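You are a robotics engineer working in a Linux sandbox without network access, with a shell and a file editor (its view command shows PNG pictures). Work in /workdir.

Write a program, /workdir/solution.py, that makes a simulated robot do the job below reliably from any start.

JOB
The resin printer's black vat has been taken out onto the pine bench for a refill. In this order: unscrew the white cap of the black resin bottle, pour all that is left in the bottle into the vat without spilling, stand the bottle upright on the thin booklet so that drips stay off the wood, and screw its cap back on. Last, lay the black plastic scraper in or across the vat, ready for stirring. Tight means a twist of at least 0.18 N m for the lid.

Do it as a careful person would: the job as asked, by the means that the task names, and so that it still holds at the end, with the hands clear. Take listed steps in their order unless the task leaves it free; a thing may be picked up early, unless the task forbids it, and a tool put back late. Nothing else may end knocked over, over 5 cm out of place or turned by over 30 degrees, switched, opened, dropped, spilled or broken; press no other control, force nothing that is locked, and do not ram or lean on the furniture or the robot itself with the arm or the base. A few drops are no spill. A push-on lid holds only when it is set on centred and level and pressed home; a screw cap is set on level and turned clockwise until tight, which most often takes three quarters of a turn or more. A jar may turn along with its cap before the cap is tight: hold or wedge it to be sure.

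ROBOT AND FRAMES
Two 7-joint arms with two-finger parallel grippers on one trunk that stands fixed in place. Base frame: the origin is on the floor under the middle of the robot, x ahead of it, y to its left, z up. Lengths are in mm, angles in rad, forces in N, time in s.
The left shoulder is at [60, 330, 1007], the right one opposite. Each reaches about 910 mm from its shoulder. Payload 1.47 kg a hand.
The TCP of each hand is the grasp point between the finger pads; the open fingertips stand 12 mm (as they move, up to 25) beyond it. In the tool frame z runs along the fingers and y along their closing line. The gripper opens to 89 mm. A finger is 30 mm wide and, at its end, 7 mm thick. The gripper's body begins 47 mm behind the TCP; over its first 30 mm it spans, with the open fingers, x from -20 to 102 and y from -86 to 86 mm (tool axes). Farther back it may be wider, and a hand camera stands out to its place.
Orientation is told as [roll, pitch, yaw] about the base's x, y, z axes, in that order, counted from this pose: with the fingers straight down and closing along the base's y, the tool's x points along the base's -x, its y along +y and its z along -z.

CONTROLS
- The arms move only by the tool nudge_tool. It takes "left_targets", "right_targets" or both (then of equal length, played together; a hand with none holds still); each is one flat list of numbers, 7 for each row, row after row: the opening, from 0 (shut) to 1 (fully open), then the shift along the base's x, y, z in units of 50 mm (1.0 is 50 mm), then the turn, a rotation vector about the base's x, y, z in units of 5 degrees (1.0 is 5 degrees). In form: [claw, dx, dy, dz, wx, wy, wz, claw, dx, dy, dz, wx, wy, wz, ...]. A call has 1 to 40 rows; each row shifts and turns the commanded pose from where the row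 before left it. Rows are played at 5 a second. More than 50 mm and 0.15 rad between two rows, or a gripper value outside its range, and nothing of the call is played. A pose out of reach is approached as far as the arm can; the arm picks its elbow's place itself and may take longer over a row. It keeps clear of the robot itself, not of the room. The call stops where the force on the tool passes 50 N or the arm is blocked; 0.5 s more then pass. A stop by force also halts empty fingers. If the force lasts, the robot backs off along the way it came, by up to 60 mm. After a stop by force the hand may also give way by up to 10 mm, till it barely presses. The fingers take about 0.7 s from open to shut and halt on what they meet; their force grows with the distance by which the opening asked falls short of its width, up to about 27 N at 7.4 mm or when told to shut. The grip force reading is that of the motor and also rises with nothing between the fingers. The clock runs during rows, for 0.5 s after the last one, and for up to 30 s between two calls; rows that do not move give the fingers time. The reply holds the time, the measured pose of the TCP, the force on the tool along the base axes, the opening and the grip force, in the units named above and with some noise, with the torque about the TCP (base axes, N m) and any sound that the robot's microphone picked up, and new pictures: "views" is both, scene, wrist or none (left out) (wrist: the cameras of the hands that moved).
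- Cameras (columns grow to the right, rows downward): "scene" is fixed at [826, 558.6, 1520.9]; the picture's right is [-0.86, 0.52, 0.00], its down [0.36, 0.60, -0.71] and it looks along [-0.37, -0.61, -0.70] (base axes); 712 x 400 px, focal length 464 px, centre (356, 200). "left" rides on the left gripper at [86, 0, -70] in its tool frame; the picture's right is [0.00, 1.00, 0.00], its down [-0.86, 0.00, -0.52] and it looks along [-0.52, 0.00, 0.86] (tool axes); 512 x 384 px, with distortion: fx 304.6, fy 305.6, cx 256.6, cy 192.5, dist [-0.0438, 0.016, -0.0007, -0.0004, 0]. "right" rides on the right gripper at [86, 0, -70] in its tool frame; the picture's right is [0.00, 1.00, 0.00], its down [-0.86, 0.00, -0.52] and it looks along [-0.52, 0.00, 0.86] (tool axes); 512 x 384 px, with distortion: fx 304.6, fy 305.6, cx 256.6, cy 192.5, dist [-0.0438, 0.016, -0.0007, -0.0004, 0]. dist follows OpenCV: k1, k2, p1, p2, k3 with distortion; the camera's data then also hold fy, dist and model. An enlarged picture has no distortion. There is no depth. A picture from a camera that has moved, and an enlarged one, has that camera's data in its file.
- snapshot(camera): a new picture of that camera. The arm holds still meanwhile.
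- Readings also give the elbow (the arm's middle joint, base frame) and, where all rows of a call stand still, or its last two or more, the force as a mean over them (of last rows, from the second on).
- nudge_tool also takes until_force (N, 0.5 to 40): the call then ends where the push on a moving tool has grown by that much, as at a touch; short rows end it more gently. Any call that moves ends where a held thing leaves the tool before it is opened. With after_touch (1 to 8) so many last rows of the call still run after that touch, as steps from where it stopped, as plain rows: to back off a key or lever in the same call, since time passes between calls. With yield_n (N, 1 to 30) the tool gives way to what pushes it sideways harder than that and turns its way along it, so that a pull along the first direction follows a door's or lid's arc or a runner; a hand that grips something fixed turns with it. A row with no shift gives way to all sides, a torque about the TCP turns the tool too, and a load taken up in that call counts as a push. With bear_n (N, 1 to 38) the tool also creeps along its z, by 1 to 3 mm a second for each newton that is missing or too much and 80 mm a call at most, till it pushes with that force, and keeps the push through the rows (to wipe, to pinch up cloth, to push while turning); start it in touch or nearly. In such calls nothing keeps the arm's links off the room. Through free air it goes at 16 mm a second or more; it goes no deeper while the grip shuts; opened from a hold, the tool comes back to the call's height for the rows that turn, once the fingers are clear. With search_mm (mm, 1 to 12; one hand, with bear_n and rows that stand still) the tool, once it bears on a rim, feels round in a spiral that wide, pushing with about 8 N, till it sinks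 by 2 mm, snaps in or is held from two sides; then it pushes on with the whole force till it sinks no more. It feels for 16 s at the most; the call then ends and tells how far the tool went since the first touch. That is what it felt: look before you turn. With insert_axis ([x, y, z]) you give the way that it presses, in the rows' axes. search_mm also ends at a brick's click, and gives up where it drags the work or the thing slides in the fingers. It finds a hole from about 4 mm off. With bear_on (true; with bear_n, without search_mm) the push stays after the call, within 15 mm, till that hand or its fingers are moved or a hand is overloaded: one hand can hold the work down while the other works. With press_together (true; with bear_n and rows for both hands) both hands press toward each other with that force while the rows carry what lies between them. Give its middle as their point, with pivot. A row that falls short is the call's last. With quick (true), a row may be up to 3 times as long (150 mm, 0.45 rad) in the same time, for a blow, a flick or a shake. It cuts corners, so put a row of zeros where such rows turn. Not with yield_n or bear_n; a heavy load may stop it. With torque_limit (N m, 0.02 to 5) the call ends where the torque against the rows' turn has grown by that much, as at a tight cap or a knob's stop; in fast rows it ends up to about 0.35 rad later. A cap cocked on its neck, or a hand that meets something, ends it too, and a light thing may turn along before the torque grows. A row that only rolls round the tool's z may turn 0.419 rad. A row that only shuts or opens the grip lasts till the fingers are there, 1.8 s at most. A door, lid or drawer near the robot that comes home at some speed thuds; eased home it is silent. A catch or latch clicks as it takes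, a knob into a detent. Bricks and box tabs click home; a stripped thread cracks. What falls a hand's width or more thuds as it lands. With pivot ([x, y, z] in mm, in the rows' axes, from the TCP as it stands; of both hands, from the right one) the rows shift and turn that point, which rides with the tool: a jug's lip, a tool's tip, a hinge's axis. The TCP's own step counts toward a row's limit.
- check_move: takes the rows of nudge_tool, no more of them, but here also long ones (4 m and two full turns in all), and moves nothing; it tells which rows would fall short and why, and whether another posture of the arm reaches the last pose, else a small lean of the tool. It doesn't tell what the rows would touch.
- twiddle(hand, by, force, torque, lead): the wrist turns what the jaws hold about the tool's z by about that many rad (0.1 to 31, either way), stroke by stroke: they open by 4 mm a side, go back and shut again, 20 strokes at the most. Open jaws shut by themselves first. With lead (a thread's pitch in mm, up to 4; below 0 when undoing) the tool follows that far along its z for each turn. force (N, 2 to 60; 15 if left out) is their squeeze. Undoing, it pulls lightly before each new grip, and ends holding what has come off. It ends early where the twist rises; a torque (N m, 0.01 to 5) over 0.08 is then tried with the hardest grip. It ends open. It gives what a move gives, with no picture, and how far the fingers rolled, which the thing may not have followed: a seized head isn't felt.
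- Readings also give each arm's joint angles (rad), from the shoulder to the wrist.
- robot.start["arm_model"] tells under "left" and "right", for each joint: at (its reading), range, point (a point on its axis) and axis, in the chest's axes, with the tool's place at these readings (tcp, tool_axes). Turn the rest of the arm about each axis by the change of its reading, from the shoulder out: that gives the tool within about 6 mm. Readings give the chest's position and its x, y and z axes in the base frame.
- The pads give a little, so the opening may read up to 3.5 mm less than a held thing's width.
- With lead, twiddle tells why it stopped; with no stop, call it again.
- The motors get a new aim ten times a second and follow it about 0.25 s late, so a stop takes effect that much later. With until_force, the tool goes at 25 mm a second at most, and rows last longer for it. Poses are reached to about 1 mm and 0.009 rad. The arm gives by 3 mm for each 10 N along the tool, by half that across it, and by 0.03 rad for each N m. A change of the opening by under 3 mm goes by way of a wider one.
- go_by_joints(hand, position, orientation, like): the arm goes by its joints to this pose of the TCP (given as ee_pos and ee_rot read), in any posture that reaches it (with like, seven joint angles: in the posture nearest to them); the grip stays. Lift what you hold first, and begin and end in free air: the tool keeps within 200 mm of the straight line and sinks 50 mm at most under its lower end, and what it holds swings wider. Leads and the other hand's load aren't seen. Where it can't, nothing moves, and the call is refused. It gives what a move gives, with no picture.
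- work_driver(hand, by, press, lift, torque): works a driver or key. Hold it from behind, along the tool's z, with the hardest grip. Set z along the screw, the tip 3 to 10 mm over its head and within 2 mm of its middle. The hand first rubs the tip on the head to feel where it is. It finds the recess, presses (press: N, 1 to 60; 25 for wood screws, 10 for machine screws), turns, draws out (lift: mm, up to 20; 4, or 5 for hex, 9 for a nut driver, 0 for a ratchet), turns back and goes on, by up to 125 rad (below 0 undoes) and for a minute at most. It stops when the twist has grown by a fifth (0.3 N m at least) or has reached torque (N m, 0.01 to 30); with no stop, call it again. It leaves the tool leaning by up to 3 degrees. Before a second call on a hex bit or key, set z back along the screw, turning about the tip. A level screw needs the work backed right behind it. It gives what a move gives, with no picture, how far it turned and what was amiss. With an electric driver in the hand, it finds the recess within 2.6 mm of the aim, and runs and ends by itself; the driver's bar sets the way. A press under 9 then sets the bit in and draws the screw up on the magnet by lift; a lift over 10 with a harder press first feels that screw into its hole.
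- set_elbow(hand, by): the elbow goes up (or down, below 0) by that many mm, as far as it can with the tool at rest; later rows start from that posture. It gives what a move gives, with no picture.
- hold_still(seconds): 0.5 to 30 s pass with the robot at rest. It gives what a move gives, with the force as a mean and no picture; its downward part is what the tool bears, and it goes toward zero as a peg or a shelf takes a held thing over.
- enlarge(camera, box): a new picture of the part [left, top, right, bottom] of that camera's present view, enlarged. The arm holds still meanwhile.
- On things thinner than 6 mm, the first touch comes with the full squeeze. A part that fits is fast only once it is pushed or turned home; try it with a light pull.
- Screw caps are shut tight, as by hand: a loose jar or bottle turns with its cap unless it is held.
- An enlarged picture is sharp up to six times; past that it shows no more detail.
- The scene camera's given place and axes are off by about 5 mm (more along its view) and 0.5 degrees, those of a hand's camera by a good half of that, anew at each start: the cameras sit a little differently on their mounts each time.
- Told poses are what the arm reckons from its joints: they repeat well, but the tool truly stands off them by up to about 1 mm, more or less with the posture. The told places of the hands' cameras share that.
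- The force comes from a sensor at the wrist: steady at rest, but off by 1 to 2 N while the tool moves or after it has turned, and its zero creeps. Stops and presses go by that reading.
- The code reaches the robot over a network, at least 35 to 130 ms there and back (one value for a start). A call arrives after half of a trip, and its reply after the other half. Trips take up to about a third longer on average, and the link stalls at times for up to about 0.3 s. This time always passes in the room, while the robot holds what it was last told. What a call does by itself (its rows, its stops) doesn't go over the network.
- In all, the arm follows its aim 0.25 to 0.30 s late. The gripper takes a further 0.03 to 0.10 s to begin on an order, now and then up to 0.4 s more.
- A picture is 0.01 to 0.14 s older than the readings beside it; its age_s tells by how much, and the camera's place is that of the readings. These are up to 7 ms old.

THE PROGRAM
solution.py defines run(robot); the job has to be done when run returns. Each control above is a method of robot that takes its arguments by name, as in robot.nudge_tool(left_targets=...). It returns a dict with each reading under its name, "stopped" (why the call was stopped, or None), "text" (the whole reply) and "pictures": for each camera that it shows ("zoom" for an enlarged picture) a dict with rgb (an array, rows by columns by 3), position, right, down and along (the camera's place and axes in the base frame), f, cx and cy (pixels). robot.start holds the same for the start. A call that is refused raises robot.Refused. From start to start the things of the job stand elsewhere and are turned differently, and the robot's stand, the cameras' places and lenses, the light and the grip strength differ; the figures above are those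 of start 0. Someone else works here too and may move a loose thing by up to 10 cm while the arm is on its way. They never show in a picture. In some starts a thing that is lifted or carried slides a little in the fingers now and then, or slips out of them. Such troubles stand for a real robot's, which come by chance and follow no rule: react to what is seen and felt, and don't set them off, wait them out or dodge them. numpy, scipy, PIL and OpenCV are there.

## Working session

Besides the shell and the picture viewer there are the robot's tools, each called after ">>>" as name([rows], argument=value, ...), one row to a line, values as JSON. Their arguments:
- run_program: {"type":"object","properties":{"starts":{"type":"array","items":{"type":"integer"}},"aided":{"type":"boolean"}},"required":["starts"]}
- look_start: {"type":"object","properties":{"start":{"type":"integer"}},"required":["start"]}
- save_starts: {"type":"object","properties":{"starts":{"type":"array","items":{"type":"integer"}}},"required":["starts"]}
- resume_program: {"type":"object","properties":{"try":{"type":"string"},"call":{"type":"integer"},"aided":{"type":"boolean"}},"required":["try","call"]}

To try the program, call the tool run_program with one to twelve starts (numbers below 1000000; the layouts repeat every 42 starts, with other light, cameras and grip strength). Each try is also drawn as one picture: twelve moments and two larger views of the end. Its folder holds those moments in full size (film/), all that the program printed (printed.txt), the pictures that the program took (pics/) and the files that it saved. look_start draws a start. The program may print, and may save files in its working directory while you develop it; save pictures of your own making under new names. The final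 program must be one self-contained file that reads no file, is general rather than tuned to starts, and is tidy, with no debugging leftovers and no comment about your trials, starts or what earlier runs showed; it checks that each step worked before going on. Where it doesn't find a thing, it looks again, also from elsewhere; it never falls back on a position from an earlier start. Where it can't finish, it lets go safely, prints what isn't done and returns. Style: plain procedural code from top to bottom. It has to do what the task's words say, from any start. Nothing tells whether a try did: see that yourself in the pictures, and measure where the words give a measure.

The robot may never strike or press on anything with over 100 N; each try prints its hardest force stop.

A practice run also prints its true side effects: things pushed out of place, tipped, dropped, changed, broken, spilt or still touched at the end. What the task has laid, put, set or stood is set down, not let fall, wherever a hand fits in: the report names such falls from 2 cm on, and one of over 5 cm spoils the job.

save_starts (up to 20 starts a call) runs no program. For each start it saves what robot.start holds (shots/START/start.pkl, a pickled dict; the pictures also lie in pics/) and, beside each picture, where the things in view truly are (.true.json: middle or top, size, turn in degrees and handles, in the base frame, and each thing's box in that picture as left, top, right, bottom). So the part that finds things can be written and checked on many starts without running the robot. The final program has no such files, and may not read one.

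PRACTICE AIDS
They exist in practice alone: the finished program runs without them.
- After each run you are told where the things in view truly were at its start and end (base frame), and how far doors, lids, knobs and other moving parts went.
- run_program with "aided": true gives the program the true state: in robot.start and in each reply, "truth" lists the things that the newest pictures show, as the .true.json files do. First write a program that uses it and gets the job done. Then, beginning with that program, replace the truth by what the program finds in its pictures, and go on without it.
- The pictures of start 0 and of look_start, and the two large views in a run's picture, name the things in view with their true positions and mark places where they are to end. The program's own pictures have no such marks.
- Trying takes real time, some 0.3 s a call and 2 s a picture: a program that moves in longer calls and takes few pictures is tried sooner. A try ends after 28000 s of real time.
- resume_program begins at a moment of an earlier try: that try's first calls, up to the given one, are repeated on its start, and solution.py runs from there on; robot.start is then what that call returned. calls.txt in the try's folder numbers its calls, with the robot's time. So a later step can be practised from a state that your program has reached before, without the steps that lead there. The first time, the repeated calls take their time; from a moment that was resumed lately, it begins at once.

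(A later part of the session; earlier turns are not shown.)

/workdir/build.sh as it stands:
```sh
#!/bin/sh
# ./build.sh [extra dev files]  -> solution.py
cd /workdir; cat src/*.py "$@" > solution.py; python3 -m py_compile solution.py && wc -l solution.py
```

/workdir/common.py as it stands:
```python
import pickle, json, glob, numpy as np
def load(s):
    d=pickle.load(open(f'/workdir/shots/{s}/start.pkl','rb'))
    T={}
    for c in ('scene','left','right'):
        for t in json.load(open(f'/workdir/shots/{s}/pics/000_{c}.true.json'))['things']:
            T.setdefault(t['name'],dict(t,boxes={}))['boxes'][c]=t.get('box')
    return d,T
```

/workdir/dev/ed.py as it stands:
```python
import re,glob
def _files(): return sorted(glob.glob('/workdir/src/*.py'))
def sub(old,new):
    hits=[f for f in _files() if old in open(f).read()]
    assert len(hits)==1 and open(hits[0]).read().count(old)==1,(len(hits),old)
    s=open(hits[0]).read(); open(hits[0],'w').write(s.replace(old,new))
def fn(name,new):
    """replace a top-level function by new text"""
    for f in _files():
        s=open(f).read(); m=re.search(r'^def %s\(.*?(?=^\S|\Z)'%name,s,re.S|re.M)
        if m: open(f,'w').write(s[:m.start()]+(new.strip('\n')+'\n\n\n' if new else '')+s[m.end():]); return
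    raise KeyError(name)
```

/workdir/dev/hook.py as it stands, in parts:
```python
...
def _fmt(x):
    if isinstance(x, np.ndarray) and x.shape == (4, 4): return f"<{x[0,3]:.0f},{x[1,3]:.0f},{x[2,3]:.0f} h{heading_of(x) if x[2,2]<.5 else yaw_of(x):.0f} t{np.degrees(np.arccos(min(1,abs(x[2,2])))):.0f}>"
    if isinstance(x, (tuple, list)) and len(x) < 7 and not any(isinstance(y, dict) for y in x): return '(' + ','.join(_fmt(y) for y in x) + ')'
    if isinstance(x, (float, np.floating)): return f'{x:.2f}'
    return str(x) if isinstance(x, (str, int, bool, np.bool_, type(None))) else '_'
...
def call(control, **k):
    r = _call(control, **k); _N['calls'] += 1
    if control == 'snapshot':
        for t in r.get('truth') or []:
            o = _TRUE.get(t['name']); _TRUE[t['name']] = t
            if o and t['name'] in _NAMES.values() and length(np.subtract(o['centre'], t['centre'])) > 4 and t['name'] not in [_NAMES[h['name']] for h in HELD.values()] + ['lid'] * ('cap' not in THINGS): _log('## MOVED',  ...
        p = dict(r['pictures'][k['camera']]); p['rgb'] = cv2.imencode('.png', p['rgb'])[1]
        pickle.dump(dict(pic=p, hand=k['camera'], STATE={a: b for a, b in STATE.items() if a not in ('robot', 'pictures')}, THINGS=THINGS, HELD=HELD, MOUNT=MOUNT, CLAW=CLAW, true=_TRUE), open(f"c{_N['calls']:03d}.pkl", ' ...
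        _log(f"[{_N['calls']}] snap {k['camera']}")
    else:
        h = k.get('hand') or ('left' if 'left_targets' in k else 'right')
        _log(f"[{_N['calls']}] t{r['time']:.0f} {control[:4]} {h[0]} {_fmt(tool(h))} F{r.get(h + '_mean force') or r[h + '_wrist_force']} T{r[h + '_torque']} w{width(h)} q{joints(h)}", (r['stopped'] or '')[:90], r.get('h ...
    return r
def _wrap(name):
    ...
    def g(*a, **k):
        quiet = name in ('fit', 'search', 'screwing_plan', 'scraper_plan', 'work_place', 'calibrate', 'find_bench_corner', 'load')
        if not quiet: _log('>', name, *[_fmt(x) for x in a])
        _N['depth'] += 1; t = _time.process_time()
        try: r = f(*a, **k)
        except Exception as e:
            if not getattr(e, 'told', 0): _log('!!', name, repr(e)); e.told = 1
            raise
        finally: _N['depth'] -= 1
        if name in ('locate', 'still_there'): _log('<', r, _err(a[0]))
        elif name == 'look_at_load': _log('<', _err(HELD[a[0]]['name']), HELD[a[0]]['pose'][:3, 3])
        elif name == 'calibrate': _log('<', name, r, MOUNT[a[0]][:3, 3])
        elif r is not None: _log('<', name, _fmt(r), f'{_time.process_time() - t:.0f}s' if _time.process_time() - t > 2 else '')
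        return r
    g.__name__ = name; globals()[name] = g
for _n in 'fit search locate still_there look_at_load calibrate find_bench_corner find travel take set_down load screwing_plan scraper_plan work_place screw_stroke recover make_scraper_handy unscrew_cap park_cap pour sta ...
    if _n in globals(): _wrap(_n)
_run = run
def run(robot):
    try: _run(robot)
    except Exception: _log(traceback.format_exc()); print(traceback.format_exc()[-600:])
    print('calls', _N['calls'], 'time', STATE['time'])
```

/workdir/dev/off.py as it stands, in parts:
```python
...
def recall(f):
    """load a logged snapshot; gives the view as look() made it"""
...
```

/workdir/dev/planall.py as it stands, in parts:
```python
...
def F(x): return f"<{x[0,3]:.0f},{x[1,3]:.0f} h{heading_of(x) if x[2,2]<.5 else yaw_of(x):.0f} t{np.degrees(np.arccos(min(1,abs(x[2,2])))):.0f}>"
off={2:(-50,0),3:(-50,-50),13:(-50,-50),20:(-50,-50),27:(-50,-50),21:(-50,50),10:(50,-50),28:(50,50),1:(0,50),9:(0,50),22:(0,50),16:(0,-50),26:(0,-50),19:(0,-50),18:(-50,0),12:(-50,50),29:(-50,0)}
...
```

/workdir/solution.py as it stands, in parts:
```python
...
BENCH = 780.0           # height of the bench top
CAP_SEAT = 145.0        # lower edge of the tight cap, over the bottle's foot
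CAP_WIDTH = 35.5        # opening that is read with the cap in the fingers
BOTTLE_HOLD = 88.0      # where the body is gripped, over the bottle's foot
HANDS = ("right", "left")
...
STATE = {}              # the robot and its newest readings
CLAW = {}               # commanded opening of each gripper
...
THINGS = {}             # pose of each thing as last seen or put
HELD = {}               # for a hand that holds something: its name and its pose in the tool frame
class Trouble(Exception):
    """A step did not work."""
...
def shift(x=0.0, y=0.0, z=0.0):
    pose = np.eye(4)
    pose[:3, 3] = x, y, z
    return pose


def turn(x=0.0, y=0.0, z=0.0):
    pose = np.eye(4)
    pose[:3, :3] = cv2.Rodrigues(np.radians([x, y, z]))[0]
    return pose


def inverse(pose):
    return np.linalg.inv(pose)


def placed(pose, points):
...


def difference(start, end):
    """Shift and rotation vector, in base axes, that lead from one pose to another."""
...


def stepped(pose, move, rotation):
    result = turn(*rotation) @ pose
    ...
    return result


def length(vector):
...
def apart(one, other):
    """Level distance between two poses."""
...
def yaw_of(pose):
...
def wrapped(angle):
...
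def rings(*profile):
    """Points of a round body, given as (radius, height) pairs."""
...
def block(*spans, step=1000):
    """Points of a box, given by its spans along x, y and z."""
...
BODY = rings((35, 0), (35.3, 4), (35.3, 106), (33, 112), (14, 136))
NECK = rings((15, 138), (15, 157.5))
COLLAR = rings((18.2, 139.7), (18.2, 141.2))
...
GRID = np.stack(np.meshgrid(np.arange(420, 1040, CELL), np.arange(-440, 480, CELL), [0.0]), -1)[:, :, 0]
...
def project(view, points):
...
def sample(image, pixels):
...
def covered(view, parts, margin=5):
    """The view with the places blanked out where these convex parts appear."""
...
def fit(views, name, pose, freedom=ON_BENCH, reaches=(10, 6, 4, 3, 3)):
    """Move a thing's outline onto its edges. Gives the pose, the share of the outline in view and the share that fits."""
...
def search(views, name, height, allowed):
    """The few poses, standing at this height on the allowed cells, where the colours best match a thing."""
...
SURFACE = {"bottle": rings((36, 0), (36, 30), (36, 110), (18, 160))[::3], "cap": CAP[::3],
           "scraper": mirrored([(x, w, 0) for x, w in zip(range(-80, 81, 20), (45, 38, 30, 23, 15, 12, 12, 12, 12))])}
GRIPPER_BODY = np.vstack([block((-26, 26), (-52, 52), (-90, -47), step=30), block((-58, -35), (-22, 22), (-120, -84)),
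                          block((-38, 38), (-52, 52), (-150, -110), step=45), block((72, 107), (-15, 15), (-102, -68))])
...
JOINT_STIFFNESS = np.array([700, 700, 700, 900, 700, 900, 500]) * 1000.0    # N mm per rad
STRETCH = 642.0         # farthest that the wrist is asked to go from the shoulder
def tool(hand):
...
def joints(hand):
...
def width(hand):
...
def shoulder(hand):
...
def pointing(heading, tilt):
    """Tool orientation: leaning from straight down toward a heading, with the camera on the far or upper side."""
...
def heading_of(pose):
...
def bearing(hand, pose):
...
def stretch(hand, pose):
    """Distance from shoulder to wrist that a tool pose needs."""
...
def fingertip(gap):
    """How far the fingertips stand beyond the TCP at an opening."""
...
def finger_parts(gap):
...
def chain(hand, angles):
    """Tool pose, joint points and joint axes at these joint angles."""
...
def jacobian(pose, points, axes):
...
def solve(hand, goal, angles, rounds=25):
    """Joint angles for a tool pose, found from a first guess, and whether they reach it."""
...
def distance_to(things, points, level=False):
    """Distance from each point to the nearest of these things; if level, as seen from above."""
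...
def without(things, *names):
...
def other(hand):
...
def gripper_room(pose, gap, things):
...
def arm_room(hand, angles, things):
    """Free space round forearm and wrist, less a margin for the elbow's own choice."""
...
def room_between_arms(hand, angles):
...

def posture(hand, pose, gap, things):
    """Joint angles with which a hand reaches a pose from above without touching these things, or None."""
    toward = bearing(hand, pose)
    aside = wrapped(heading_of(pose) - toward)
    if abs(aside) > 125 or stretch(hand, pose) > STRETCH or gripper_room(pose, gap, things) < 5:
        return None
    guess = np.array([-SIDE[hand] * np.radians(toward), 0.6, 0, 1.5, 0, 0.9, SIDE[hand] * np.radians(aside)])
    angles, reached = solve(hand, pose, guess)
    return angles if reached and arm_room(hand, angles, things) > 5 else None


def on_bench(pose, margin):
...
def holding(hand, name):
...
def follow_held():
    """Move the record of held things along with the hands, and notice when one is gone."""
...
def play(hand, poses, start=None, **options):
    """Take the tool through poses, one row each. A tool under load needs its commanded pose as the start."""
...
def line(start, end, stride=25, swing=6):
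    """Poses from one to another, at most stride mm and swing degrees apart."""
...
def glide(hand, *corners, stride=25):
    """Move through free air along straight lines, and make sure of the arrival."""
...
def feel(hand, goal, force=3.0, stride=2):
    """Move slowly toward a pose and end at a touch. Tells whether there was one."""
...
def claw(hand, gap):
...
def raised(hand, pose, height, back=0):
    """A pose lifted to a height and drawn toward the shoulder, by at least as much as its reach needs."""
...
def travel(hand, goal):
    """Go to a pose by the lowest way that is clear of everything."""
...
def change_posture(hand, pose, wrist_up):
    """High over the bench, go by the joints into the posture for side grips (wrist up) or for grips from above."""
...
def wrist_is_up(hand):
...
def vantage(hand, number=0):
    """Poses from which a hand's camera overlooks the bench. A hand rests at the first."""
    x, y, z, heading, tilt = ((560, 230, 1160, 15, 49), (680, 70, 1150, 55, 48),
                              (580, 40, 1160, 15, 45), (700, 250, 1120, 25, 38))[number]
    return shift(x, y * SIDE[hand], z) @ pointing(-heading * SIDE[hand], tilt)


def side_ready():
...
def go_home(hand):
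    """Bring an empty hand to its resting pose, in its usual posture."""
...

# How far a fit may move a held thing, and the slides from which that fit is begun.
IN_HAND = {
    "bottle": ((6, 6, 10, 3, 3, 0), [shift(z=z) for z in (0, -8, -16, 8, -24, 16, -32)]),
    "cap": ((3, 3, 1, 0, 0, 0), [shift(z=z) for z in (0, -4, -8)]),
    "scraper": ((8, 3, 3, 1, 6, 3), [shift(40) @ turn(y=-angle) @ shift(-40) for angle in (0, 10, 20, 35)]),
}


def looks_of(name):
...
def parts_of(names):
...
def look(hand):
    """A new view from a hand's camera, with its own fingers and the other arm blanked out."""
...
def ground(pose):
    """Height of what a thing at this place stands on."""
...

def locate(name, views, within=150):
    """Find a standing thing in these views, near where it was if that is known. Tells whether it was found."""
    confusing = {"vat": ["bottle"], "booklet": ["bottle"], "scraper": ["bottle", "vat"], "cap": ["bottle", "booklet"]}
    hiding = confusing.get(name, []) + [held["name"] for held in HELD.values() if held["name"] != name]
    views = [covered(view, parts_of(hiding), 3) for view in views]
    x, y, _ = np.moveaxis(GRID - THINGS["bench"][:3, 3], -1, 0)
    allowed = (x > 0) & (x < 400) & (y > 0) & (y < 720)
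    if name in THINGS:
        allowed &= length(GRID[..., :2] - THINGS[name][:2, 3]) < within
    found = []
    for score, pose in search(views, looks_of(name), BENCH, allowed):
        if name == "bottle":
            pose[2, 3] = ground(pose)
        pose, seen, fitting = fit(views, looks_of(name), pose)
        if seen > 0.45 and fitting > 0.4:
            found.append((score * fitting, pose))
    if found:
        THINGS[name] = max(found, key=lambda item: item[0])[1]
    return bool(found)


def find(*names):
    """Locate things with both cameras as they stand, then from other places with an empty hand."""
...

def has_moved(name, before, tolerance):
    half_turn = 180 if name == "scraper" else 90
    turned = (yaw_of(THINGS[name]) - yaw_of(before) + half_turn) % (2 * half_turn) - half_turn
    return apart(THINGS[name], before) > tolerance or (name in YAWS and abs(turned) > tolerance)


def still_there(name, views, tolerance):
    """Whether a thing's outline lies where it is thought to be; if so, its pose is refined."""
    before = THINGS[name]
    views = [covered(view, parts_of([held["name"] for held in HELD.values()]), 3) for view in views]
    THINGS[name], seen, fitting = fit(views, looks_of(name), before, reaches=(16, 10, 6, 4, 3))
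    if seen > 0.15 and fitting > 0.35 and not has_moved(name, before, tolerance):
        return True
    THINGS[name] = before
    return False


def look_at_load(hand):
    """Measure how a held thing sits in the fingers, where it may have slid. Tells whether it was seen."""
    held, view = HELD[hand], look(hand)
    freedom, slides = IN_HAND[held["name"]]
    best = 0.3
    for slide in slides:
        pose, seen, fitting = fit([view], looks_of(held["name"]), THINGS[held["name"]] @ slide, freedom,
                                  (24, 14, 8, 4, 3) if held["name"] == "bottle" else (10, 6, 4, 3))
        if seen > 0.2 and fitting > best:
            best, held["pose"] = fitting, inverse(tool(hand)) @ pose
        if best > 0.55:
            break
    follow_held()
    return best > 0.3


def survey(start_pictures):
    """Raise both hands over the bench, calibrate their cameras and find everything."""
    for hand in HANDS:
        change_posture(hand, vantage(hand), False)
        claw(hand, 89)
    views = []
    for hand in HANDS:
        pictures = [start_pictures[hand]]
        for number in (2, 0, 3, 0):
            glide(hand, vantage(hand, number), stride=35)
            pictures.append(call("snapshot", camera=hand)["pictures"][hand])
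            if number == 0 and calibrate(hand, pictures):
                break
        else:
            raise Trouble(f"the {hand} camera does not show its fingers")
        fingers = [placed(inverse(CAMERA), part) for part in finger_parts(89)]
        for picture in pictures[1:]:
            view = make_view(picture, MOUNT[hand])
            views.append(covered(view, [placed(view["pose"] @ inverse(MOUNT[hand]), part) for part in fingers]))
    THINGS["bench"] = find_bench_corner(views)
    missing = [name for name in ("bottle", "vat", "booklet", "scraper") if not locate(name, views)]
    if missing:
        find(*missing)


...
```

```bash
cd /workdir && cp -r src dev/src_v1 && cat > /tmp/e.py <<'EOF'
exec(open('/workdir/dev/ed.py').read())
# ---- looking
sub('''# How far a fit may move a held thing, and the slides from which that fit is begun.
IN_HAND = {
    "bottle": ((6, 6, 10, 3, 3, 0), [shift(z=z) for z in (0, -8, -16, 8, -24, 16, -32)]),
    "cap": ((3, 3, 1, 0, 0, 0), [shift(z=z) for z in (0, -4, -8)]),
    "scraper": ((8, 3, 3, 1, 6, 3), [shift(40) @ turn(y=-angle) @ shift(-40) for angle in (0, 10, 20, 35)]),
}
''','''# The least match of colours, and the least share of a fitting outline, at which a thing counts as found.
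CONVINCING = {"bottle": (0.12, 0.4), "vat": (0.35, 0.42), "booklet": (0.35, 0.48), "scraper": (0.3, 0.45),
              "cap": (0.45, 0.5)}
# Things whose colours may be taken for part of another.
CONFUSING = {"bottle": [], "vat": ["bottle"], "booklet": ["bottle"], "scraper": ["bottle", "vat"],
             "cap": ["bottle", "booklet"]}
# How far a fit may move a held thing, and the slides along its z from which that fit is begun.
IN_HAND = {"bottle": ((6, 6, 10, 3, 3, 0), (0, -8, -16, 8, -24, 16, -32)), "cap": ((3, 3, 1, 0, 0, 0), (0, -4, -8)),
           "scraper": ((8, 3, 1, 0, 3, 3), (0,))}
''')
fn('locate','''
def locate(name, views, within=150):
    """Find a standing thing in these views, near where it was if that is known. Tells whether it was found."""
    hiding = CONFUSING[name] + [held["name"] for held in HELD.values()]
    views = [covered(view, parts_of(hiding), 3) for view in views]
    x, y, _ = np.moveaxis(GRID - THINGS["bench"][:3, 3], -1, 0)
    allowed = (x > 0) & (x < 400) & (y > 0) & (y < 760)
    allowed &= distance_to({"bench": THINGS["bench"]}, GRID.reshape(-1, 3), level=True).reshape(x.shape) > 10
    if name in THINGS:
        allowed &= length(GRID[..., :2] - THINGS[name][:2, 3]) < within
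    found = [(0, None, 0, 0)]
    for score, pose in search(views, looks_of(name), BENCH, allowed):
        if name == "bottle":
            pose[2, 3] = ground(pose)
        found.append((score, *fit(views, looks_of(name), pose)))
    score, pose, seen, fitting = max(found, key=lambda item: item[0] * item[3])
    if seen < 0.45 or score < CONVINCING[name][0] or fitting < CONVINCING[name][1]:
        return False
    THINGS[name] = pose
    return True
''')
fn('still_there','''
def still_there(name, views, tolerance):
    """Whether a thing's outline lies where it is thought to be; if so, its pose is refined."""
    before = THINGS[name]
    views = [covered(view, parts_of([held["name"] for held in HELD.values()]), 3) for view in views]
    THINGS[name], seen, fitting = fit(views, looks_of(name), before, reaches=(16, 10, 6, 4, 3))
    if seen > 0.15 and fitting > 0.8 * CONVINCING[name][1] and not has_moved(name, before, tolerance):
        return True
    THINGS[name] = before
    return False


def watch(name, *hands):
    """Make sure that a thing has stayed put, else find it anew. Tells whether it had stayed."""
    before = THINGS[name]
    if not still_there(name, [look(hand) for hand in hands], 9):
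        find(name)
    if has_moved(name, before, 9):
        return False
    THINGS[name] = before
    return True


def is_capped(hand):
    """Whether a hand's camera, from close by, shows white on the bottle's mouth."""
    view = look(hand)
    return sample(view["white"], project(view, placed(THINGS["bottle"], rings((7, 159))))[None]).mean() > 0.5
''')
fn('look_at_load','''
def look_at_load(hand):
    """Measure how a held thing sits in the fingers, where it may have slid."""
    held, view = HELD[hand], look(hand)
    name, best = held["name"], 0.3
    freedom, slides = IN_HAND[name]
    for slide in slides:
        pose, seen, fitting = fit([view], looks_of(name), THINGS[name] @ shift(z=slide), freedom,
                                  (24, 14, 8, 4, 3) if name == "bottle" else (10, 6, 4, 3))
        if seen > 0.3 and fitting > best:
            best, held["pose"] = fitting, inverse(tool(hand)) @ pose
        if best > 0.5:
            break
    follow_held()
''')
sub('''(680, 70, 1150, 55, 48),''','''(620, 110, 1160, 58, 55),''')
# ---- arms
sub('''def posture(hand, pose, gap, things):''','''def posture(hand, pose, gap, things, margin=5):''')
sub('''stretch(hand, pose) > STRETCH or gripper_room(pose, gap, things) < 5:''','''stretch(hand, pose) > STRETCH + 5 - margin or gripper_room(pose, gap, things) < margin:''')
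sub('''arm_room(hand, angles, things) > 5 else None''','''arm_room(hand, angles, things) > margin else None''')
EOF
python3 /tmp/e.py && cat > src/e_job.py <<'EOF'
# ---------------------------------------------------------------- taking and putting

def hover(hand, goal, distance):
    """The pose from which a grip is entered and to which it is left: behind a side grip, above any other."""
    back, up = (1.5, 0.3) if goal[2, 2] > -0.35 else (0.3 * length(goal[:2, 2]), 1.0)
    pose = shift(*placed(turn(z=heading_of(goal)), [-back * distance, 0, up * distance])) @ goal
    return raised(hand, pose, pose[2, 3])


def take(name, choose_grip):
    """Grip a standing thing. choose_grip gives the hand, its pose, the opening to go in with and the width to expect."""
    for _ in range(6):
        hand, goal, gap, expected = choose_grip()
        if other(hand) not in HELD:
            go_home(other(hand))
        claw(hand, max(gap, 70))
        above = hover(hand, goal, 70)
        travel(hand, above)
        before = THINGS[name]
        if not locate(name, [look(hand)]):
            find(name)
            continue
        if has_moved(name, before, 12):
            continue
        spin = turned_by(name, before)
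        goal = shift(*THINGS[name][:3, 3]) @ turn(z=spin) @ shift(*-before[:3, 3]) @ goal
        CLAW[hand] = gap / 89
        glide(hand, hover(hand, goal, 40))
        if not still_there(name, [look(hand)], 5):
            continue
        feel(hand, goal, 4, stride=5)
        if length(difference(tool(hand), goal)[0]) < 4 and still_there(name, [look(hand)], 7):
            claw(hand, 0)
            if abs(width(hand) - expected) < 5:
                hold(hand, name, inverse(tool(hand)) @ THINGS[name], gap)
                look_at_load(hand)
                return
            claw(hand, gap)
        glide(hand, above)
    raise Trouble(f"the {name} could not be gripped")


def hold(hand, name, pose, gap):
    HELD[hand] = {"name": name, "pose": pose, "width": width(hand), "gap": gap}
    follow_held()


def release(hand):
    claw(hand, HELD.pop(hand)["gap"])


def draw_back(hand):
    glide(hand, hover(hand, tool(hand), 20), hover(hand, tool(hand), 65), stride=15)


def tool_for(hand, pose):
    """The tool pose that brings a hand's load to this pose."""
    return pose @ inverse(HELD[hand]["pose"])


def upright_at(hand, place, heading):
    """The tool pose with this heading that stands a hand's load upright on a place."""
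    return tool_for(hand, shift(*place[:3, 3]) @ turn(z=heading - heading_of(tool_for(hand, np.eye(4)))))


def set_down(hand, goal):
    """Lower the load until it bears and, if that is at about the expected height, let go and draw back."""
    name = HELD[hand]["name"]
    glide(hand, shift(z=max(tool(hand)[2, 3] - goal[2, 3], 6)) @ goal)
    touched = feel(hand, shift(z=-10) @ goal)
    early = tool(hand)[2, 3] - goal[2, 3]
    if not touched or early > 10:
        raise Trouble(f"the {name} did not come to rest where it should")
    release(hand)
    THINGS[name] = shift(*THINGS[name][:2, 3], ground(THINGS[name])) @ turn(z=yaw_of(THINGS[name]))
    draw_back(hand)


def lift(hand):
    """Lift a load just clear of the bench. One that slides far in the fingers is put back, to be gripped anew."""
    name, start = HELD[hand]["name"], tool(hand)
    if THINGS[name][2, 3] < BENCH + 12:
        glide(hand, raised(hand, start, start[2, 3] + BENCH + 18 - THINGS[name][2, 3]), stride=8)
        look_at_load(hand)
        if THINGS[name][2, 3] < BENCH + 9:
            feel(hand, start)
            release(hand)
            raise Trouble(f"the {name} slid in the {hand} hand")


def carry(hand, goal_of, height):
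    """Carry a load to a height over its goal. goal_of gives the tool's goal for the load as it sits at the time."""
    lift(hand)
    travel(hand, shift(z=height) @ goal_of())
    look_at_load(hand)


def free_spots(near, things, room, step=12):
    """Places on the bench with this much room round them, nearest first."""
    points = placed(THINGS["bench"], block((50, 340), (50, 640), (0, 0), step=step)[::2])
    points = points[distance_to(things, points, level=True) > room]
    return [shift(*point) for point in points[np.argsort(length(points[:, :2] - near[:2, 3]))]]


def put_away(hand):
    """Set a load down on the nearest free place of the bench."""
    name, gap = HELD[hand]["name"], HELD[hand]["gap"]
    others = without(THINGS, name)
    for spot in free_spots(THINGS[name], others, 45):
        goal = upright_at(hand, spot, heading_of(tool(hand)))
        rim = placed(goal @ HELD[hand]["pose"], SURFACE[name])
        if (stretch(hand, goal) < STRETCH - 8 and gripper_room(goal, gap, others) > 8
                and distance_to(others, rim, level=True).min() > 15):
            carry(hand, lambda: goal, 16)
            return set_down(hand, upright_at(hand, spot, heading_of(goal)))
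    raise Trouble(f"no free place for the {name}")


# ---------------------------------------------------------------- opening the bottle

def reach(hand, place):
    return length(place[:2, 3] - shoulder(hand)[:2])


def side_heading(place):
    return bearing("right", place) + 14


def side_grip(place):
    return shift(*place[:3, 3]) @ shift(z=BOTTLE_HOLD) @ pointing(side_heading(place), 80)


def cap_grip(place, heading, tilt):
    """Tool pose on a cap whose lower edge is at this place; a leaning tool puts the pads' low corners on its axis."""
    return shift(*place[:3, 3]) @ shift(z=2) @ pointing(heading, tilt) @ shift(15 * min(tilt / 40, 1), 0, -fingertip(36))


def cap_on(bottle):
    return bottle @ shift(z=CAP_SEAT)


def pinch_cap(hand):
    claw(hand, 0)
    if abs(width(hand) - CAP_WIDTH) > 3.5:
        raise Trouble(f"the cap is not between the {hand} fingers")


def workable(place, margin):
    """Whether the right hand can hold the bottle here while the left turns its cap from above."""
    things = without(THINGS, "bottle")
    turns = [cap_grip(shift(z=30) @ cap_on(place), side_heading(place) + angle, 0) for angle in (-40, 40)]
    return (place[1, 3] > THINGS["vat"][1, 3] - 30 and reach("right", place) < 865 - margin
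            and gripper_room(side_grip(place), 89, things) > 8
            and all(stretch("left", pose) < STRETCH - margin and gripper_room(pose, 54, things) > 8 for pose in turns))


def work_place():
    for room in (70, 55, 45):
        for spot in free_spots(THINGS["bottle"], without(THINGS, "bottle"), room):
            if workable(spot, 12):
                return spot
    raise Trouble("no free place to open the bottle")


def left_grip_on_cap():
    cap = cap_on(THINGS["bottle"])
    for tilt, aside in itertools.product((0, 20, 30, 40, 50, 58), (0, -20, 20)):
        goal = cap_grip(cap, bearing("left", cap) + aside, tilt)
        if stretch("left", goal) < STRETCH - 8 and posture("left", goal, 60, without(THINGS, "bottle")) is not None:
            return "left", goal, 60, CAP_WIDTH
    raise Trouble("the bottle is out of reach")


def right_grip_on_body():
    if reach("right", THINGS["bottle"]) > 875:
        raise Trouble("the bottle is too far for the right hand")
    if not wrist_is_up("right"):
        go_home("left")
        go_home("right")
        change_posture("right", side_ready(), True)
    return "right", side_grip(THINGS["bottle"]), 89, BOTTLE_WIDTH


def hold_bottle():
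    """Take the bottle from the side with the right hand; the left first fetches one that stands too far for that."""
    if not HELD and reach("right", THINGS["bottle"]) > 865 and "cap" not in THINGS:
        take("bottle", left_grip_on_cap)
    if holding("left", "bottle"):
        place, heading = work_place(), heading_of(tool("left"))
        carry("left", lambda: upright_at("left", place, heading), 16)
        set_down("left", upright_at("left", place, heading))
    if not holding("right", "bottle"):
        take("bottle", right_grip_on_body)


def steady_bottle():
    """Hold the bottle, standing on the bench, where both hands can work on it."""
    hold_bottle()
    if THINGS["bottle"][2, 3] > BENCH + 6 or not workable(THINGS["bottle"], 0):
        place = work_place()
        carry("right", lambda: upright_at("right", place, side_heading(place)), 16)
        goal = upright_at("right", place, side_heading(place))
        glide("right", shift(z=12) @ goal)
        if not feel("right", shift(z=-10) @ goal):
            raise Trouble("the bottle did not come to stand on the bench")
    look_at_load("right")


def unscrew_cap():
    if "cap" in THINGS:
        return
    steady_bottle()
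    if not is_capped("right"):
        THINGS["cap"] = THINGS["bottle"]
        return
    cap, first = cap_on(THINGS["bottle"]), heading_of(tool("right")) - 40
    claw("left", 54)
    travel("left", hover("left", cap_grip(cap, first, 0), 45))
    glide("left", shift(z=24) @ cap_grip(cap, first, 0))
    if feel("left", cap_grip(cap, first, 0), 5, stride=4):
        raise Trouble("the left fingers met something on their way round the cap")
    for stroke in range(12):
        grips = [cap_grip(shift(z=min(0.75 * (stroke + part), 3)) @ cap, first + 80 * part, 0)
                 for part in np.linspace(0, 1, 15)]
        glide("left", grips[0])
        pinch_cap("left")
        if play("left", grips[1:]):
            raise Trouble("the left hand could not turn the cap")
        if stroke >= 3 and not feel("left", shift(z=12) @ tool("left"), 4, stride=1):
            break
        claw("left", 48)
    else:
        raise Trouble("the cap does not come off")
    play("left", line(tool("left"), shift(z=14) @ tool("left"), 4))
    pinch_cap("left")
    hold("left", "cap", inverse(cap_grip(np.eye(4), 0, 0)), 54)


def parking(near):
    """A left tool pose that stands the cap on the bench where the right hand can fetch it."""
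    things = without(THINGS, "cap")
    later = dict(things, bottle=THINGS["booklet"])
    for spot in free_spots(near, things, 55) + free_spots(near, things, 35):
        if reach("left", spot) > 705 or reach("right", spot) > 845 or right_grip_on_cap(spot, 40, later) is None:
            continue
        for heading in (50, 20, 80, -10, -40):
            goal = cap_grip(spot, heading, 0)
            angles = posture("left", goal, 54, things)
            if angles is not None and room_between_arms("left", angles) > 15:
                return goal
    raise Trouble("no free place for the cap")


def park_cap():
    if holding("left", "cap"):
        place = THINGS["cap"]
        if apart(place, THINGS["bottle"]) < 50:
            glide("left", raised("left", shift(-20, 100) @ tool("left"), tool("left")[2, 3] + 20), stride=15)
        if holding("right", "bottle"):
            carry("right", lambda: shift(33, -100) @ pouring_pose(0), 0)
        goal = parking(place)
        carry("left", lambda: goal, 15)
        set_down("left", goal)
    go_home("left")
    find("cap")


# ---------------------------------------------------------------- pouring

def pouring_pose(roll):
    """Tool pose, rolled about the fingers, with the bottle's lip over the vat and everything clear of the rim."""
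    vat, held = THINGS["vat"], HELD["right"]["pose"]
    pose = upright_at("right", vat, side_heading(vat) + 4) @ turn(z=roll)
    lip = placed(pose, placed(held, [0, 0, NECK_TOP]) + [0, 14, 0])
    spout = (pose @ held)[:2, 2] * 8
    hull = np.vstack([placed(held, SURFACE["bottle"]), GRIPPER_BODY, *finger_parts(70)])
    return shift(*(vat[:2, 3] - lip[:2] - spout), BENCH + 45 - placed(pose, hull)[:, 2].min()) @ pose


def roll_of(pose):
    return np.degrees(np.arctan2(-pose[2, 1], pose[2, 0]))


def roll_bottle(roll, step):
    count = int(abs(roll - roll_of(tool("right"))) / step) + 1
    poses = [pouring_pose(angle) for angle in np.linspace(roll_of(tool("right")), roll, count + 1)]
    if play("right", line(tool("right"), poses[1], 5, max(step, 2)) + poses[2:]):
        raise Trouble("the right hand met something over the vat")


def load(hand, seconds):
    call("hold_still", seconds=seconds)
    follow_held()
    return -STATE[hand + "_mean force"][2]


def bottle_over_vat():
    watch("vat", "left")
    for _ in range(4):
        carry("right", lambda: pouring_pose(0), 0)
        roll_bottle(45, 4)
        level = pouring_pose(0)
        if watch("vat", "left"):
            return
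        glide("right", shift(z=15) @ level)
    raise Trouble("the vat does not stay put")


def pour():
    """Tip the bottle slowly and let it drain; tip it once more if it has not become plainly lighter."""
    hold_bottle()
    for _ in range(2):
        bottle_over_vat()
        before = load("right", 1)
        for roll in (75, 95, 110, 130, 152):
            look_at_load("right")
            roll_bottle(roll, 1.0)
            load("right", 1.5)
        load("right", 15)
        roll_bottle(45, 4)
        poured = before - load("right", 1)
        look_at_load("right")
        roll_bottle(0, 4)
        if poured > 0.25:
            return
    if is_capped("right"):
        raise Trouble("the bottle's mouth is not open")


def on_booklet(margin):
    """Whether the bottle's middle is this far inside the booklet's edges."""
    x, y, _ = abs(placed(inverse(THINGS["booklet"]), THINGS["bottle"][:3, 3]))
    return x < 50 - margin and y < 65 - margin


def over_booklet():
    return upright_at("right", shift(z=4) @ THINGS["booklet"], side_heading(THINGS["booklet"]))


def stand_on_booklet():
    hold_bottle()
    travel("left", vantage("left", 1))
    watch("booklet", "left")
    for _ in range(4):
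        carry("right", over_booklet, 16)
        if watch("booklet", "left"):
            break
    set_down("right", over_booklet())
    if not locate("bottle", [look("right")]):
        find("bottle")
    locate("booklet", [look(hand) for hand in HANDS])
    if not on_booklet(33):
        raise Trouble("the bottle is not wholly on the booklet")


# ---------------------------------------------------------------- closing the bottle

def right_grip_on_cap(cap, tilt, things):
    for aside in (0, 20, -20, 40, -40, 65, -65):
        goal = cap_grip(cap, bearing("right", cap) + aside, tilt)
        if posture("right", goal, 56, things) is not None:
            return goal
    return None


def grip_for_capping():
    for tilt in (40, 48, 56):
        goal = right_grip_on_cap(THINGS["cap"], tilt, without(THINGS, "cap"))
        seat = right_grip_on_cap(cap_on(THINGS["bottle"]), tilt, without(THINGS, "cap", "bottle"))
        if goal is not None and seat is not None:
            return "right", goal, 56, CAP_WIDTH
    raise Trouble("the cap is out of reach")


def pressed(poses, forces):
    """Commanded poses that make the springy right arm press straight down while the tool stays at these poses."""
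    angles, commands = joints("right"), []
    for pose, force in zip(poses, forces):
        angles = solve("right", pose, angles)[0]
        slopes = jacobian(*chain("right", angles))
        give = slopes @ (slopes[2] * -force / JOINT_STIFFNESS)
        commands.append(stepped(pose, give[:3], np.degrees(give[3:])))
    return commands


def command_right(start, end):
    """Change the commanded pose of the right tool while it presses on something."""
    if play("right", line(start, end, 6) + [end] * 3, start=start):
        raise Trouble("the right hand could not press on the cap")


def wrench():
    return np.array([STATE["right_mean force"], STATE["right_torque"]])


def bearing_point(unloaded, height):
    """Where the right hand's push passes a height of the bottle, as a level offset from its axis, and that push."""
    push, torque = wrench() - unloaded
    moment = 1000 * torque + np.cross(tool("right")[:3, 3] - placed(THINGS["bottle"], [0, 0, height]), push)
    return np.array([-moment[1], moment[0]]) / max(push[2], 1), push[2]


def over_neck():
    return upright_at("right", cap_on(THINGS["bottle"]), bearing("right", THINGS["bottle"]))


def before_neck():
    return shift(*placed(turn(z=bearing("right", THINGS["bottle"])), [-50, 0, 0])) @ over_neck()


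def seat_cap():
    """Set the cap over the neck. Where it lands on the rim, shift it toward the side that bears."""
    if not holding("right", "cap"):
        go_home("left")
        go_home("right")
        find("bottle", "cap")
        take("cap", grip_for_capping)
    carry("right", before_neck, 40)
    before = THINGS["bottle"]
    if not locate("bottle", [look("right")]):
        find("bottle")
    if has_moved("bottle", before, 15):
        raise Trouble("the bottle has been moved")
    aim, step = over_neck(), np.zeros(2)
    glide("right", shift(z=30) @ aim, stride=12)
    for _ in range(10):
        glide("right", shift(z=19) @ aim, stride=6)
        unloaded = wrench()
        if not feel("right", shift(z=-8) @ aim, 2.5):
            break
        command = pressed([tool("right")], [14])[0]
        command_right(tool("right"), command)
        side, _ = bearing_point(unloaded, NECK_TOP)
        command_right(command, tool("right"))
        if tool("right")[2, 3] - aim[2, 3] < 6:
            release("right")
            del THINGS["cap"]
            return
        step = 1.2 * side / length(side) + 0.4 * step
        aim = shift(*step) @ aim
    glide("right", shift(z=30) @ aim, stride=8)
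    raise Trouble("the cap did not go over the neck")


def screwing_plan():
    """Tool tilt, middle heading and half stroke with which the right hand can turn the cap where the bottle stands."""
    cap, things = cap_on(THINGS["bottle"]), without(THINGS, "bottle")
    for tilt, half in ((40, 28), (40, 20), (46, 20), (52, 20), (58, 16), (28, 28)):
        for aside in (0, -20, 20, -45, 45):
            middle = bearing("right", cap) + aside
            if all(posture("right", cap_grip(cap, middle + angle, tilt), 54, things) is not None
                   for angle in (-half, 0, half)):
                return tilt, middle, half
    raise Trouble("the bottle's neck is out of reach")


def press_down(grip, force):
    """Press the gripped bottle onto its foot so that the push runs through the foot's middle. Gives the sideways
    shift of the commanded pose, and the force to be commanded, that this takes."""
    unloaded, command, aside, asked = wrench(), grip, np.eye(4), force
    for tries_left in range(4, -1, -1):
        start, command = command, aside @ pressed([grip], [asked])[0]
        command_right(start, command)
        off_middle, push = bearing_point(unloaded, 0)
        if push < force / 4:
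            raise Trouble("the fingers slide down the cap")
        if not tries_left or (length(off_middle) < 12 and abs(push - force) < 3):
            return aside, asked
        aside = shift(*np.clip(-0.07 * off_middle, -2, 2)) @ aside
        asked = min(asked + force - push, 1.8 * force)


def screw_stroke(tilt, headings, press, twist):
    """Turn the cap clockwise once, pressing the bottle onto the booklet to hold it. Tells whether the twist was met."""
    if not still_there("bottle", [look("right")], 14):
        raise Trouble("the capped bottle is not between the fingers")
    cap = shift(z=1) @ cap_on(THINGS["bottle"])
    grips = [cap_grip(cap, heading, tilt) for heading in headings]
    glide("right", cap_grip(cap, heading_of(tool("right")), tilt), grips[0], stride=12)
    pinch_cap("right")
    first = min(press, 22)
    aside, asked = press_down(grips[0], first)
    around = [aside @ pose for pose in pressed(grips, asked + np.minimum(6 * np.arange(len(grips)), press - first))]
    stopped = play("right", around[1:], start=around[0], torque_limit=twist)
    if not stopped:
        command_right(around[-1], tool("right"))
    on_cap = tool("right")[2, 3] > grips[0][2, 3] - 6
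    claw("right", 54)
    return bool(stopped) and "torque" in stopped and on_cap


def tighten_cap():
    """Run the cap down in long, light strokes; where it stiffens, it has to resist two short, hard ones."""
    if length(difference(tool("right"), cap_on(THINGS["bottle"]))[0]) > 50:
        go_home("right")
        find("bottle")
        tilt, middle, _ = screwing_plan()
        travel("right", shift(z=30) @ cap_grip(cap_on(THINGS["bottle"]), middle, tilt))
    tilt, middle, half = screwing_plan()
    firm = 0
    for _ in range(int(450 / half)):
        if firm:
            met = screw_stroke(tilt, middle + np.arange(14, -15, -4), 30, 0.25)
        else:
            met = screw_stroke(tilt, middle + np.arange(half, -half - 1, -4), 18, 0.13)
        firm = firm + 1 if met else 0
        if firm == 3:
            return draw_back("right")
    raise Trouble("the cap did not become tight")


# ---------------------------------------------------------------- the scraper

def scraper_grips(endwise=False):
    """Grips across the handle, handiest first, and if wanted those on its two ends: tool pose in the scraper's frame,
    opening to go in with, width held."""
    grips = []
    for tilt in (0, 15, 30, 40, 50, 58):
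        corner = shift(15 * (tilt > 0))
        for heading, along, lean in itertools.product((0, 180), (22, 42, 62), (0, 6, -6)):
            pose = (shift(along, 0, 2 + 0.45 * abs(lean)) @ turn(z=heading) @ turn(x=lean) @ pointing(0, tilt)
                    @ corner @ shift(z=-fingertip(24)))
            grips.append((tilt + 4 * abs(lean) + abs(along - 35) / 3, pose, 42, 23))
        for heading in (90, -90) * endwise:
            pose = shift(43.5, 0, 6.5) @ pointing(heading, tilt) @ corner @ shift(z=-fingertip(72))
            grips.append((tilt + 100, pose, 84, 74))
    return [grip[1:] for grip in sorted(grips, key=lambda grip: grip[0])]


def places_in_vat():
    return [THINGS["vat"] @ shift(z=7) @ turn(z=angle) for angle in (0, 180, 12, -12, 168, 192)]


def place_for(hand, grip, gap, heading, places, things, margin=5):
    """The first of the places where a hand can lay the scraper with a grip, coming from this heading, or None."""
    for place in places:
        toward = bearing(hand, place)
        if (abs(wrapped(heading_of(place @ grip) - toward) - wrapped(heading - toward)) < 175 - margin
                and posture(hand, place @ grip, gap, without(things, "scraper"), margin) is not None):
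            return place
    return None


def scraper_move(scraper, places, things, grips):
    """The first grip that brings the scraper to one of these places, as hand, tool pose, opening and width, or None."""
    for (grip, gap, expected), hand in itertools.product(grips, HANDS):
        goal = scraper @ grip
        if (posture(hand, goal, gap, without(things, "scraper")) is not None
                and place_for(hand, grip, gap, heading_of(goal), places, things) is not None):
            return hand, goal, gap, expected
    return None


def is_handy(scraper, grips):
    """Whether one grip brings the scraper from this pose into the vat, once the bottle stands on the booklet."""
    return scraper_move(scraper, places_in_vat(), dict(THINGS, bottle=THINGS["booklet"]), grips) is not None


def handy_places():
    scraper, others, places = THINGS["scraper"], without(THINGS, "scraper"), []
    steep = [grip for grip in scraper_grips() if abs(grip[0][2, 1]) < 0.01 and grip[0][2, 2] < -0.8][::3]
    for spot, yaw in itertools.product(free_spots(scraper, others, 35, step=25), range(0, 360, 20)):
        place = spot @ turn(z=yaw)
        if (len(places) < 150 and on_bench(place, 80)
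                and distance_to(others, placed(place, SURFACE["scraper"]), level=True).min() > 15
                and is_handy(place, steep)):
            places.append(place)
    return sorted(places, key=lambda place: apart(place, scraper) + abs(wrapped(yaw_of(place) - yaw_of(scraper))))


def grip_on_scraper(places, endwise):
    grip = scraper_move(THINGS["scraper"], places, THINGS, scraper_grips(endwise))
    if grip is None:
        raise Trouble("the scraper is out of reach")
    return grip


def carry_scraper(places, height, endwise=False):
    """Bring the scraper to a height over one of these places. Gives the hand, and its pose for laying it down."""
    if not HELD:
        take("scraper", lambda: grip_on_scraper(places, endwise))
    (hand, held), = HELD.items()
    place = place_for(hand, inverse(held["pose"]), held["gap"], heading_of(tool(hand)), places, THINGS, margin=1)
    if place is None:
        put_away(hand)
        raise Trouble("the scraper cannot be laid down as it is held")
    carry(hand, lambda: tool_for(hand, place), height)
    return hand, tool_for(hand, place)


def make_scraper_handy():
    """Move the scraper nearer if it could not be brought into the vat from where it lies."""
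    for _ in range(3):
        if HELD or not is_handy(THINGS["scraper"], scraper_grips()):
            hand, goal = carry_scraper(handy_places(), 18, endwise=True)
            set_down(hand, goal)
            if not locate("scraper", [look(hand)]):
                find("scraper")


def scraper_into_vat():
    if not HELD:
        rest()
        find("bottle", "vat", "scraper")
        make_scraper_handy()
    for _ in range(4):
        hand, goal = carry_scraper(places_in_vat(), 45)
        if watch("vat", *HANDS):
            return set_down(hand, goal)
    raise Trouble("the vat does not stay put")


# ---------------------------------------------------------------- the job

def rest():
    for hand in sorted(HANDS, key=lambda hand: -tool(hand)[2, 3]):
        go_home(hand)


def check_result():
    rest()
    find("bottle", "vat")
    if locate("booklet", [look(hand) for hand in HANDS]) and not on_booklet(22):
        stand_on_booklet()
        rest()


def recover():
    """After a mishap: turn a tipped bottle upright, and ease, open and draw back the hands that hold nothing."""
    if holding("right", "bottle") and roll_of(tool("right")) > 20:
        roll_bottle(0, 4)
    for hand in HANDS[::-1]:
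        for _ in range(8):
            if STATE[hand + "_wrist_force"][2] > 5:
                play(hand, [shift(z=5) @ tool(hand)])
        if hand not in HELD and tool(hand)[2, 3] < BENCH + 270:
            claw(hand, 89 if wrist_is_up(hand) else min(89, max(54, width(hand) + 12)))
            draw_back(hand)


def let_go():
    for hand in list(HELD)[::-1]:
        put_away(hand)


def works(step):
    try:
        step()
        return True
    except (Trouble, STATE["robot"].Refused) as trouble:
        print(f"{step.__name__.replace('_', ' ')}: {trouble}")
        return False


def attempt(step):
    """Try a step several times, the later times with a fresh grip."""
    for number in range(5):
        if works(step):
            return True
        works(recover)
        if number >= 2:
            works(let_go)
    return False


def run(robot):
    STATE.update(robot.start, robot=robot)
    CLAW.update(left=1.0, right=1.0)
    job = [("find the things", survey, make_scraper_handy),
           ("unscrew the cap", unscrew_cap, park_cap),
           ("pour the resin", pour),
           ("stand the bottle on the booklet", stand_on_booklet),
           ("screw the cap back on", seat_cap, tighten_cap),
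           ("lay the scraper in the vat", scraper_into_vat),
           ("check the result", check_result)]
    while job and all(attempt(step) for step in job[0][1:]):
        job.pop(0)
    if job:
        if not HELD:
            works(rest)
        print("Not done:", "; ".join(words for words, *_ in job))
EOF
cat > /tmp/e.py <<'EOF'
exec(open('/workdir/dev/ed.py').read())
fn('has_moved','''
def turned_by(name, before):
    """How far a thing has turned, as far as its shape shows that."""
    period = {"scraper": 360, "vat": 180, "booklet": 180}.get(name)
    return (yaw_of(THINGS[name]) - yaw_of(before) + period / 2) % period - period / 2 if period else 0


def has_moved(name, before, tolerance):
    return apart(THINGS[name], before) > tolerance or abs(turned_by(name, before)) > tolerance
''')
sub('def survey(start_pictures):','def survey():')
sub('[start_pictures[hand]]','[STATE["robot"].start["pictures"][hand]]')
sub('''CAP_WIDTH = 35.5        # opening that is read with the cap in the fingers
''','''NECK_TOP = 157.5        # rim of the neck, over the bottle's foot
CAP_WIDTH = 35.5        # opening that is read with the cap in the fingers
BOTTLE_WIDTH = 69.5     # and with the bottle's body in them
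''')
sub('(15, 157.5)','(15, NECK_TOP)')
s=open('/workdir/dev/hook.py').read()
s=s.replace("make_scraper_handy unscrew_cap","is_capped watch put_away check_result bearing_point make_scraper_handy unscrew_cap").replace("quiet = name in ('fit',","quiet = name in ('is_capped', 'watch', 'bearing_point', 'fit',")
s=s.replace("    if isinstance(x, (float, np.floating))","    if isinstance(x, np.ndarray) and x.size < 4: return str(x)\n    if isinstance(x, (float, np.floating))")
s=s.replace("    try: _run(robot)","    _TRUE.update({t['name']: t for t in robot.start.get('truth') or []})\n    try: _run(robot)")
s=s.replace("length(np.subtract(o['centre'], t['centre'])) > 4","length(np.subtract(o['centre'], t['centre'])[:2]) > 9")
open('/workdir/dev/hook.py','w').write(s)
EOF
python3 /tmp/e.py; ./build.sh dev/hook.py; cat dev/planall.py; python3 -m pyflakes solution.py 2>&1 | head
```

```text
1504 solution.py
exec(open('/workdir/dev/off.py').read())
def F(x): return f"<{x[0,3]:.0f},{x[1,3]:.0f} h{heading_of(x) if x[2,2]<.5 else yaw_of(x):.0f} t{np.degrees(np.arccos(min(1,abs(x[2,2])))):.0f}>"
off={2:(-50,0),3:(-50,-50),13:(-50,-50),20:(-50,-50),27:(-50,-50),21:(-50,50),10:(50,-50),28:(50,50),1:(0,50),9:(0,50),22:(0,50),16:(0,-50),26:(0,-50),19:(0,-50),18:(-50,0),12:(-50,50),29:(-50,0)}
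def setup(s):
    d,T=load(s); STATE.update(d); THINGS.clear(); dx,dy=off.get(s,(0,0)); THINGS['bench']=shift(548+dx,-273+dy,780)
    for n,tn in(('bottle','resin bottle'),('vat','resin vat'),('booklet','booklet'),('scraper','plastic scraper')): THINGS[n]=shift(*T[tn]['centre'][:2],780)@turn(z=T[tn]['yaw'])
if __name__=='__main__':
  for s in map(int,sys.argv[1:]) if sys.argv[1:] else range(30):
    setup(s); o=f'{s:2} '; t=time.time()
    try:
        m,last=scraper_plan(dict(THINGS,bottle=THINGS['booklet'])); o+=f"{m[0][0]}{m[2]} {F(m[1])} {'direct' if last else F(m[4])} {time.time()-t:.0f}s"
        if not last: THINGS['scraper']=m[4]
    except Trouble as e: o+=str(e)
    o=o.ljust(62); b=THINGS['bottle']; t=time.time()
    try:
        W=b if workable(b,0) else work_place()
        HELD['right']=dict(name='bottle',pose=inverse(side_grip(W))@W); P=shift(33,-100)@pouring_pose(0); THINGS['bottle']=P@HELD['right']['pose']; STATE['right_joint angles']=solve('right',P,np.array([.5,.3,-.1,2.1,2.6,.9,-2.7]))[0]; HELD.clear()
        o+=f"{'stay' if W is b else 'L' if reach('right',b)>865 else 'R'} {W[:2,3].round()} park {F(parking(W))} {time.time()-t:.0f}s"
    except Trouble as e: o+=str(e)
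    THINGS['bottle']=shift(z=4)@THINGS['booklet']
    try: p=screwing_plan(); o+=f" screw {reach('right',THINGS['bottle']):.0f} {p[0]} {p[1]-bearing('right',THINGS['bottle']):.0f} {p[2]}"
    except Trouble as e: o+=str(e)
    print(o,flush=True)
python3.13: No module named pyflakes
```

```bash
cd /workdir && python3 - <<'EOF'
s=open('dev/planall.py').read()
a=s.index("        m,last=scraper_plan"); b=s.index("    except Trouble as e: o+=str(e)\n    o=o.ljust")
s=s[:a]+"""        last=is_handy(THINGS['scraper'],scraper_grips()); later=dict(THINGS,bottle=THINGS['booklet']); pl=places_in_vat() if last else handy_places()
        m=scraper_move(THINGS['scraper'],pl,later,scraper_grips()) if last else grip_on_scraper(pl,True); p=place_for(m[0],inverse(THINGS['scraper'])@m[1],m[2],heading_of(m[1]),pl,THINGS)
        o+=f"{m[0][0]}{m[2]} {F(m[1])} {'direct' if last else F(p)} {time.time()-t:.0f}s"
        if not last: THINGS['scraper']=p
"""+s[b:]
open('dev/planall.py','w').write(s)
EOF
cat > /tmp/t.py <<'EOF'
exec(open('/workdir/dev/off.py').read())
A=[];B=[]
for f in sorted(glob.glob('runs/01[1245]*/c*.pkl')):
    d=pickle.load(open(f,'rb'))
    if d['hand']=='right' and d['HELD'].get('right',{}).get('name')=='bottle':
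        v=recall(f); w=sample(v["white"], project(v, placed(THINGS["bottle"], rings((7, 159))))[None]).mean(); (B if 'cap' in THINGS else A).append(round(float(w),2))
print(sorted(A)[:8],len(A),sorted(B)[-8:],len(B))
EOF
python3 /tmp/t.py; python3 dev/planall.py 5 6 10 28 | cut -c1-170
```

```text
[0.27, 0.28, 1.0, 1.0, 1.0, 1.0, 1.0, 1.0] 25 [0.0, 0.0, 0.0, 0.0, 0.0, 0.0, 0.0, 0.15] 98
 5 r84 <897,-199 h4 t40> <791,-76 h-140 t0> 1s                R [702. 225.] park <691,225 h50 t0> 0s screw 683 40 0 28
 6 r42 <867,-13 h40 t58> <816,-149 h40 t0> 1s                 stay [611. 252.] park <610,249 h50 t0> 0s screw 613 40 0 28
10 r42 <913,-142 h1 t58> <793,-150 h20 t0> 1s                 L [706. 175.] park <706,175 h50 t0> 0s screw 791 40 0 28
28 r42 <829,-3 h54 t40> direct 0s                             stay [662. 278.] park <648,275 h50 t0> 0s screw 849 46 0 20
```

```bash
cd /workdir && sed -i 's/rings((7, 159))))\[None\]).mean() > 0.5/rings((7, 156))))[None]).mean() > 0.4/' src/d_look.py && grep -c "(7, 156)" src/d_look.py && ./build.sh dev/hook.py
```

```text
1
1504 solution.py
```

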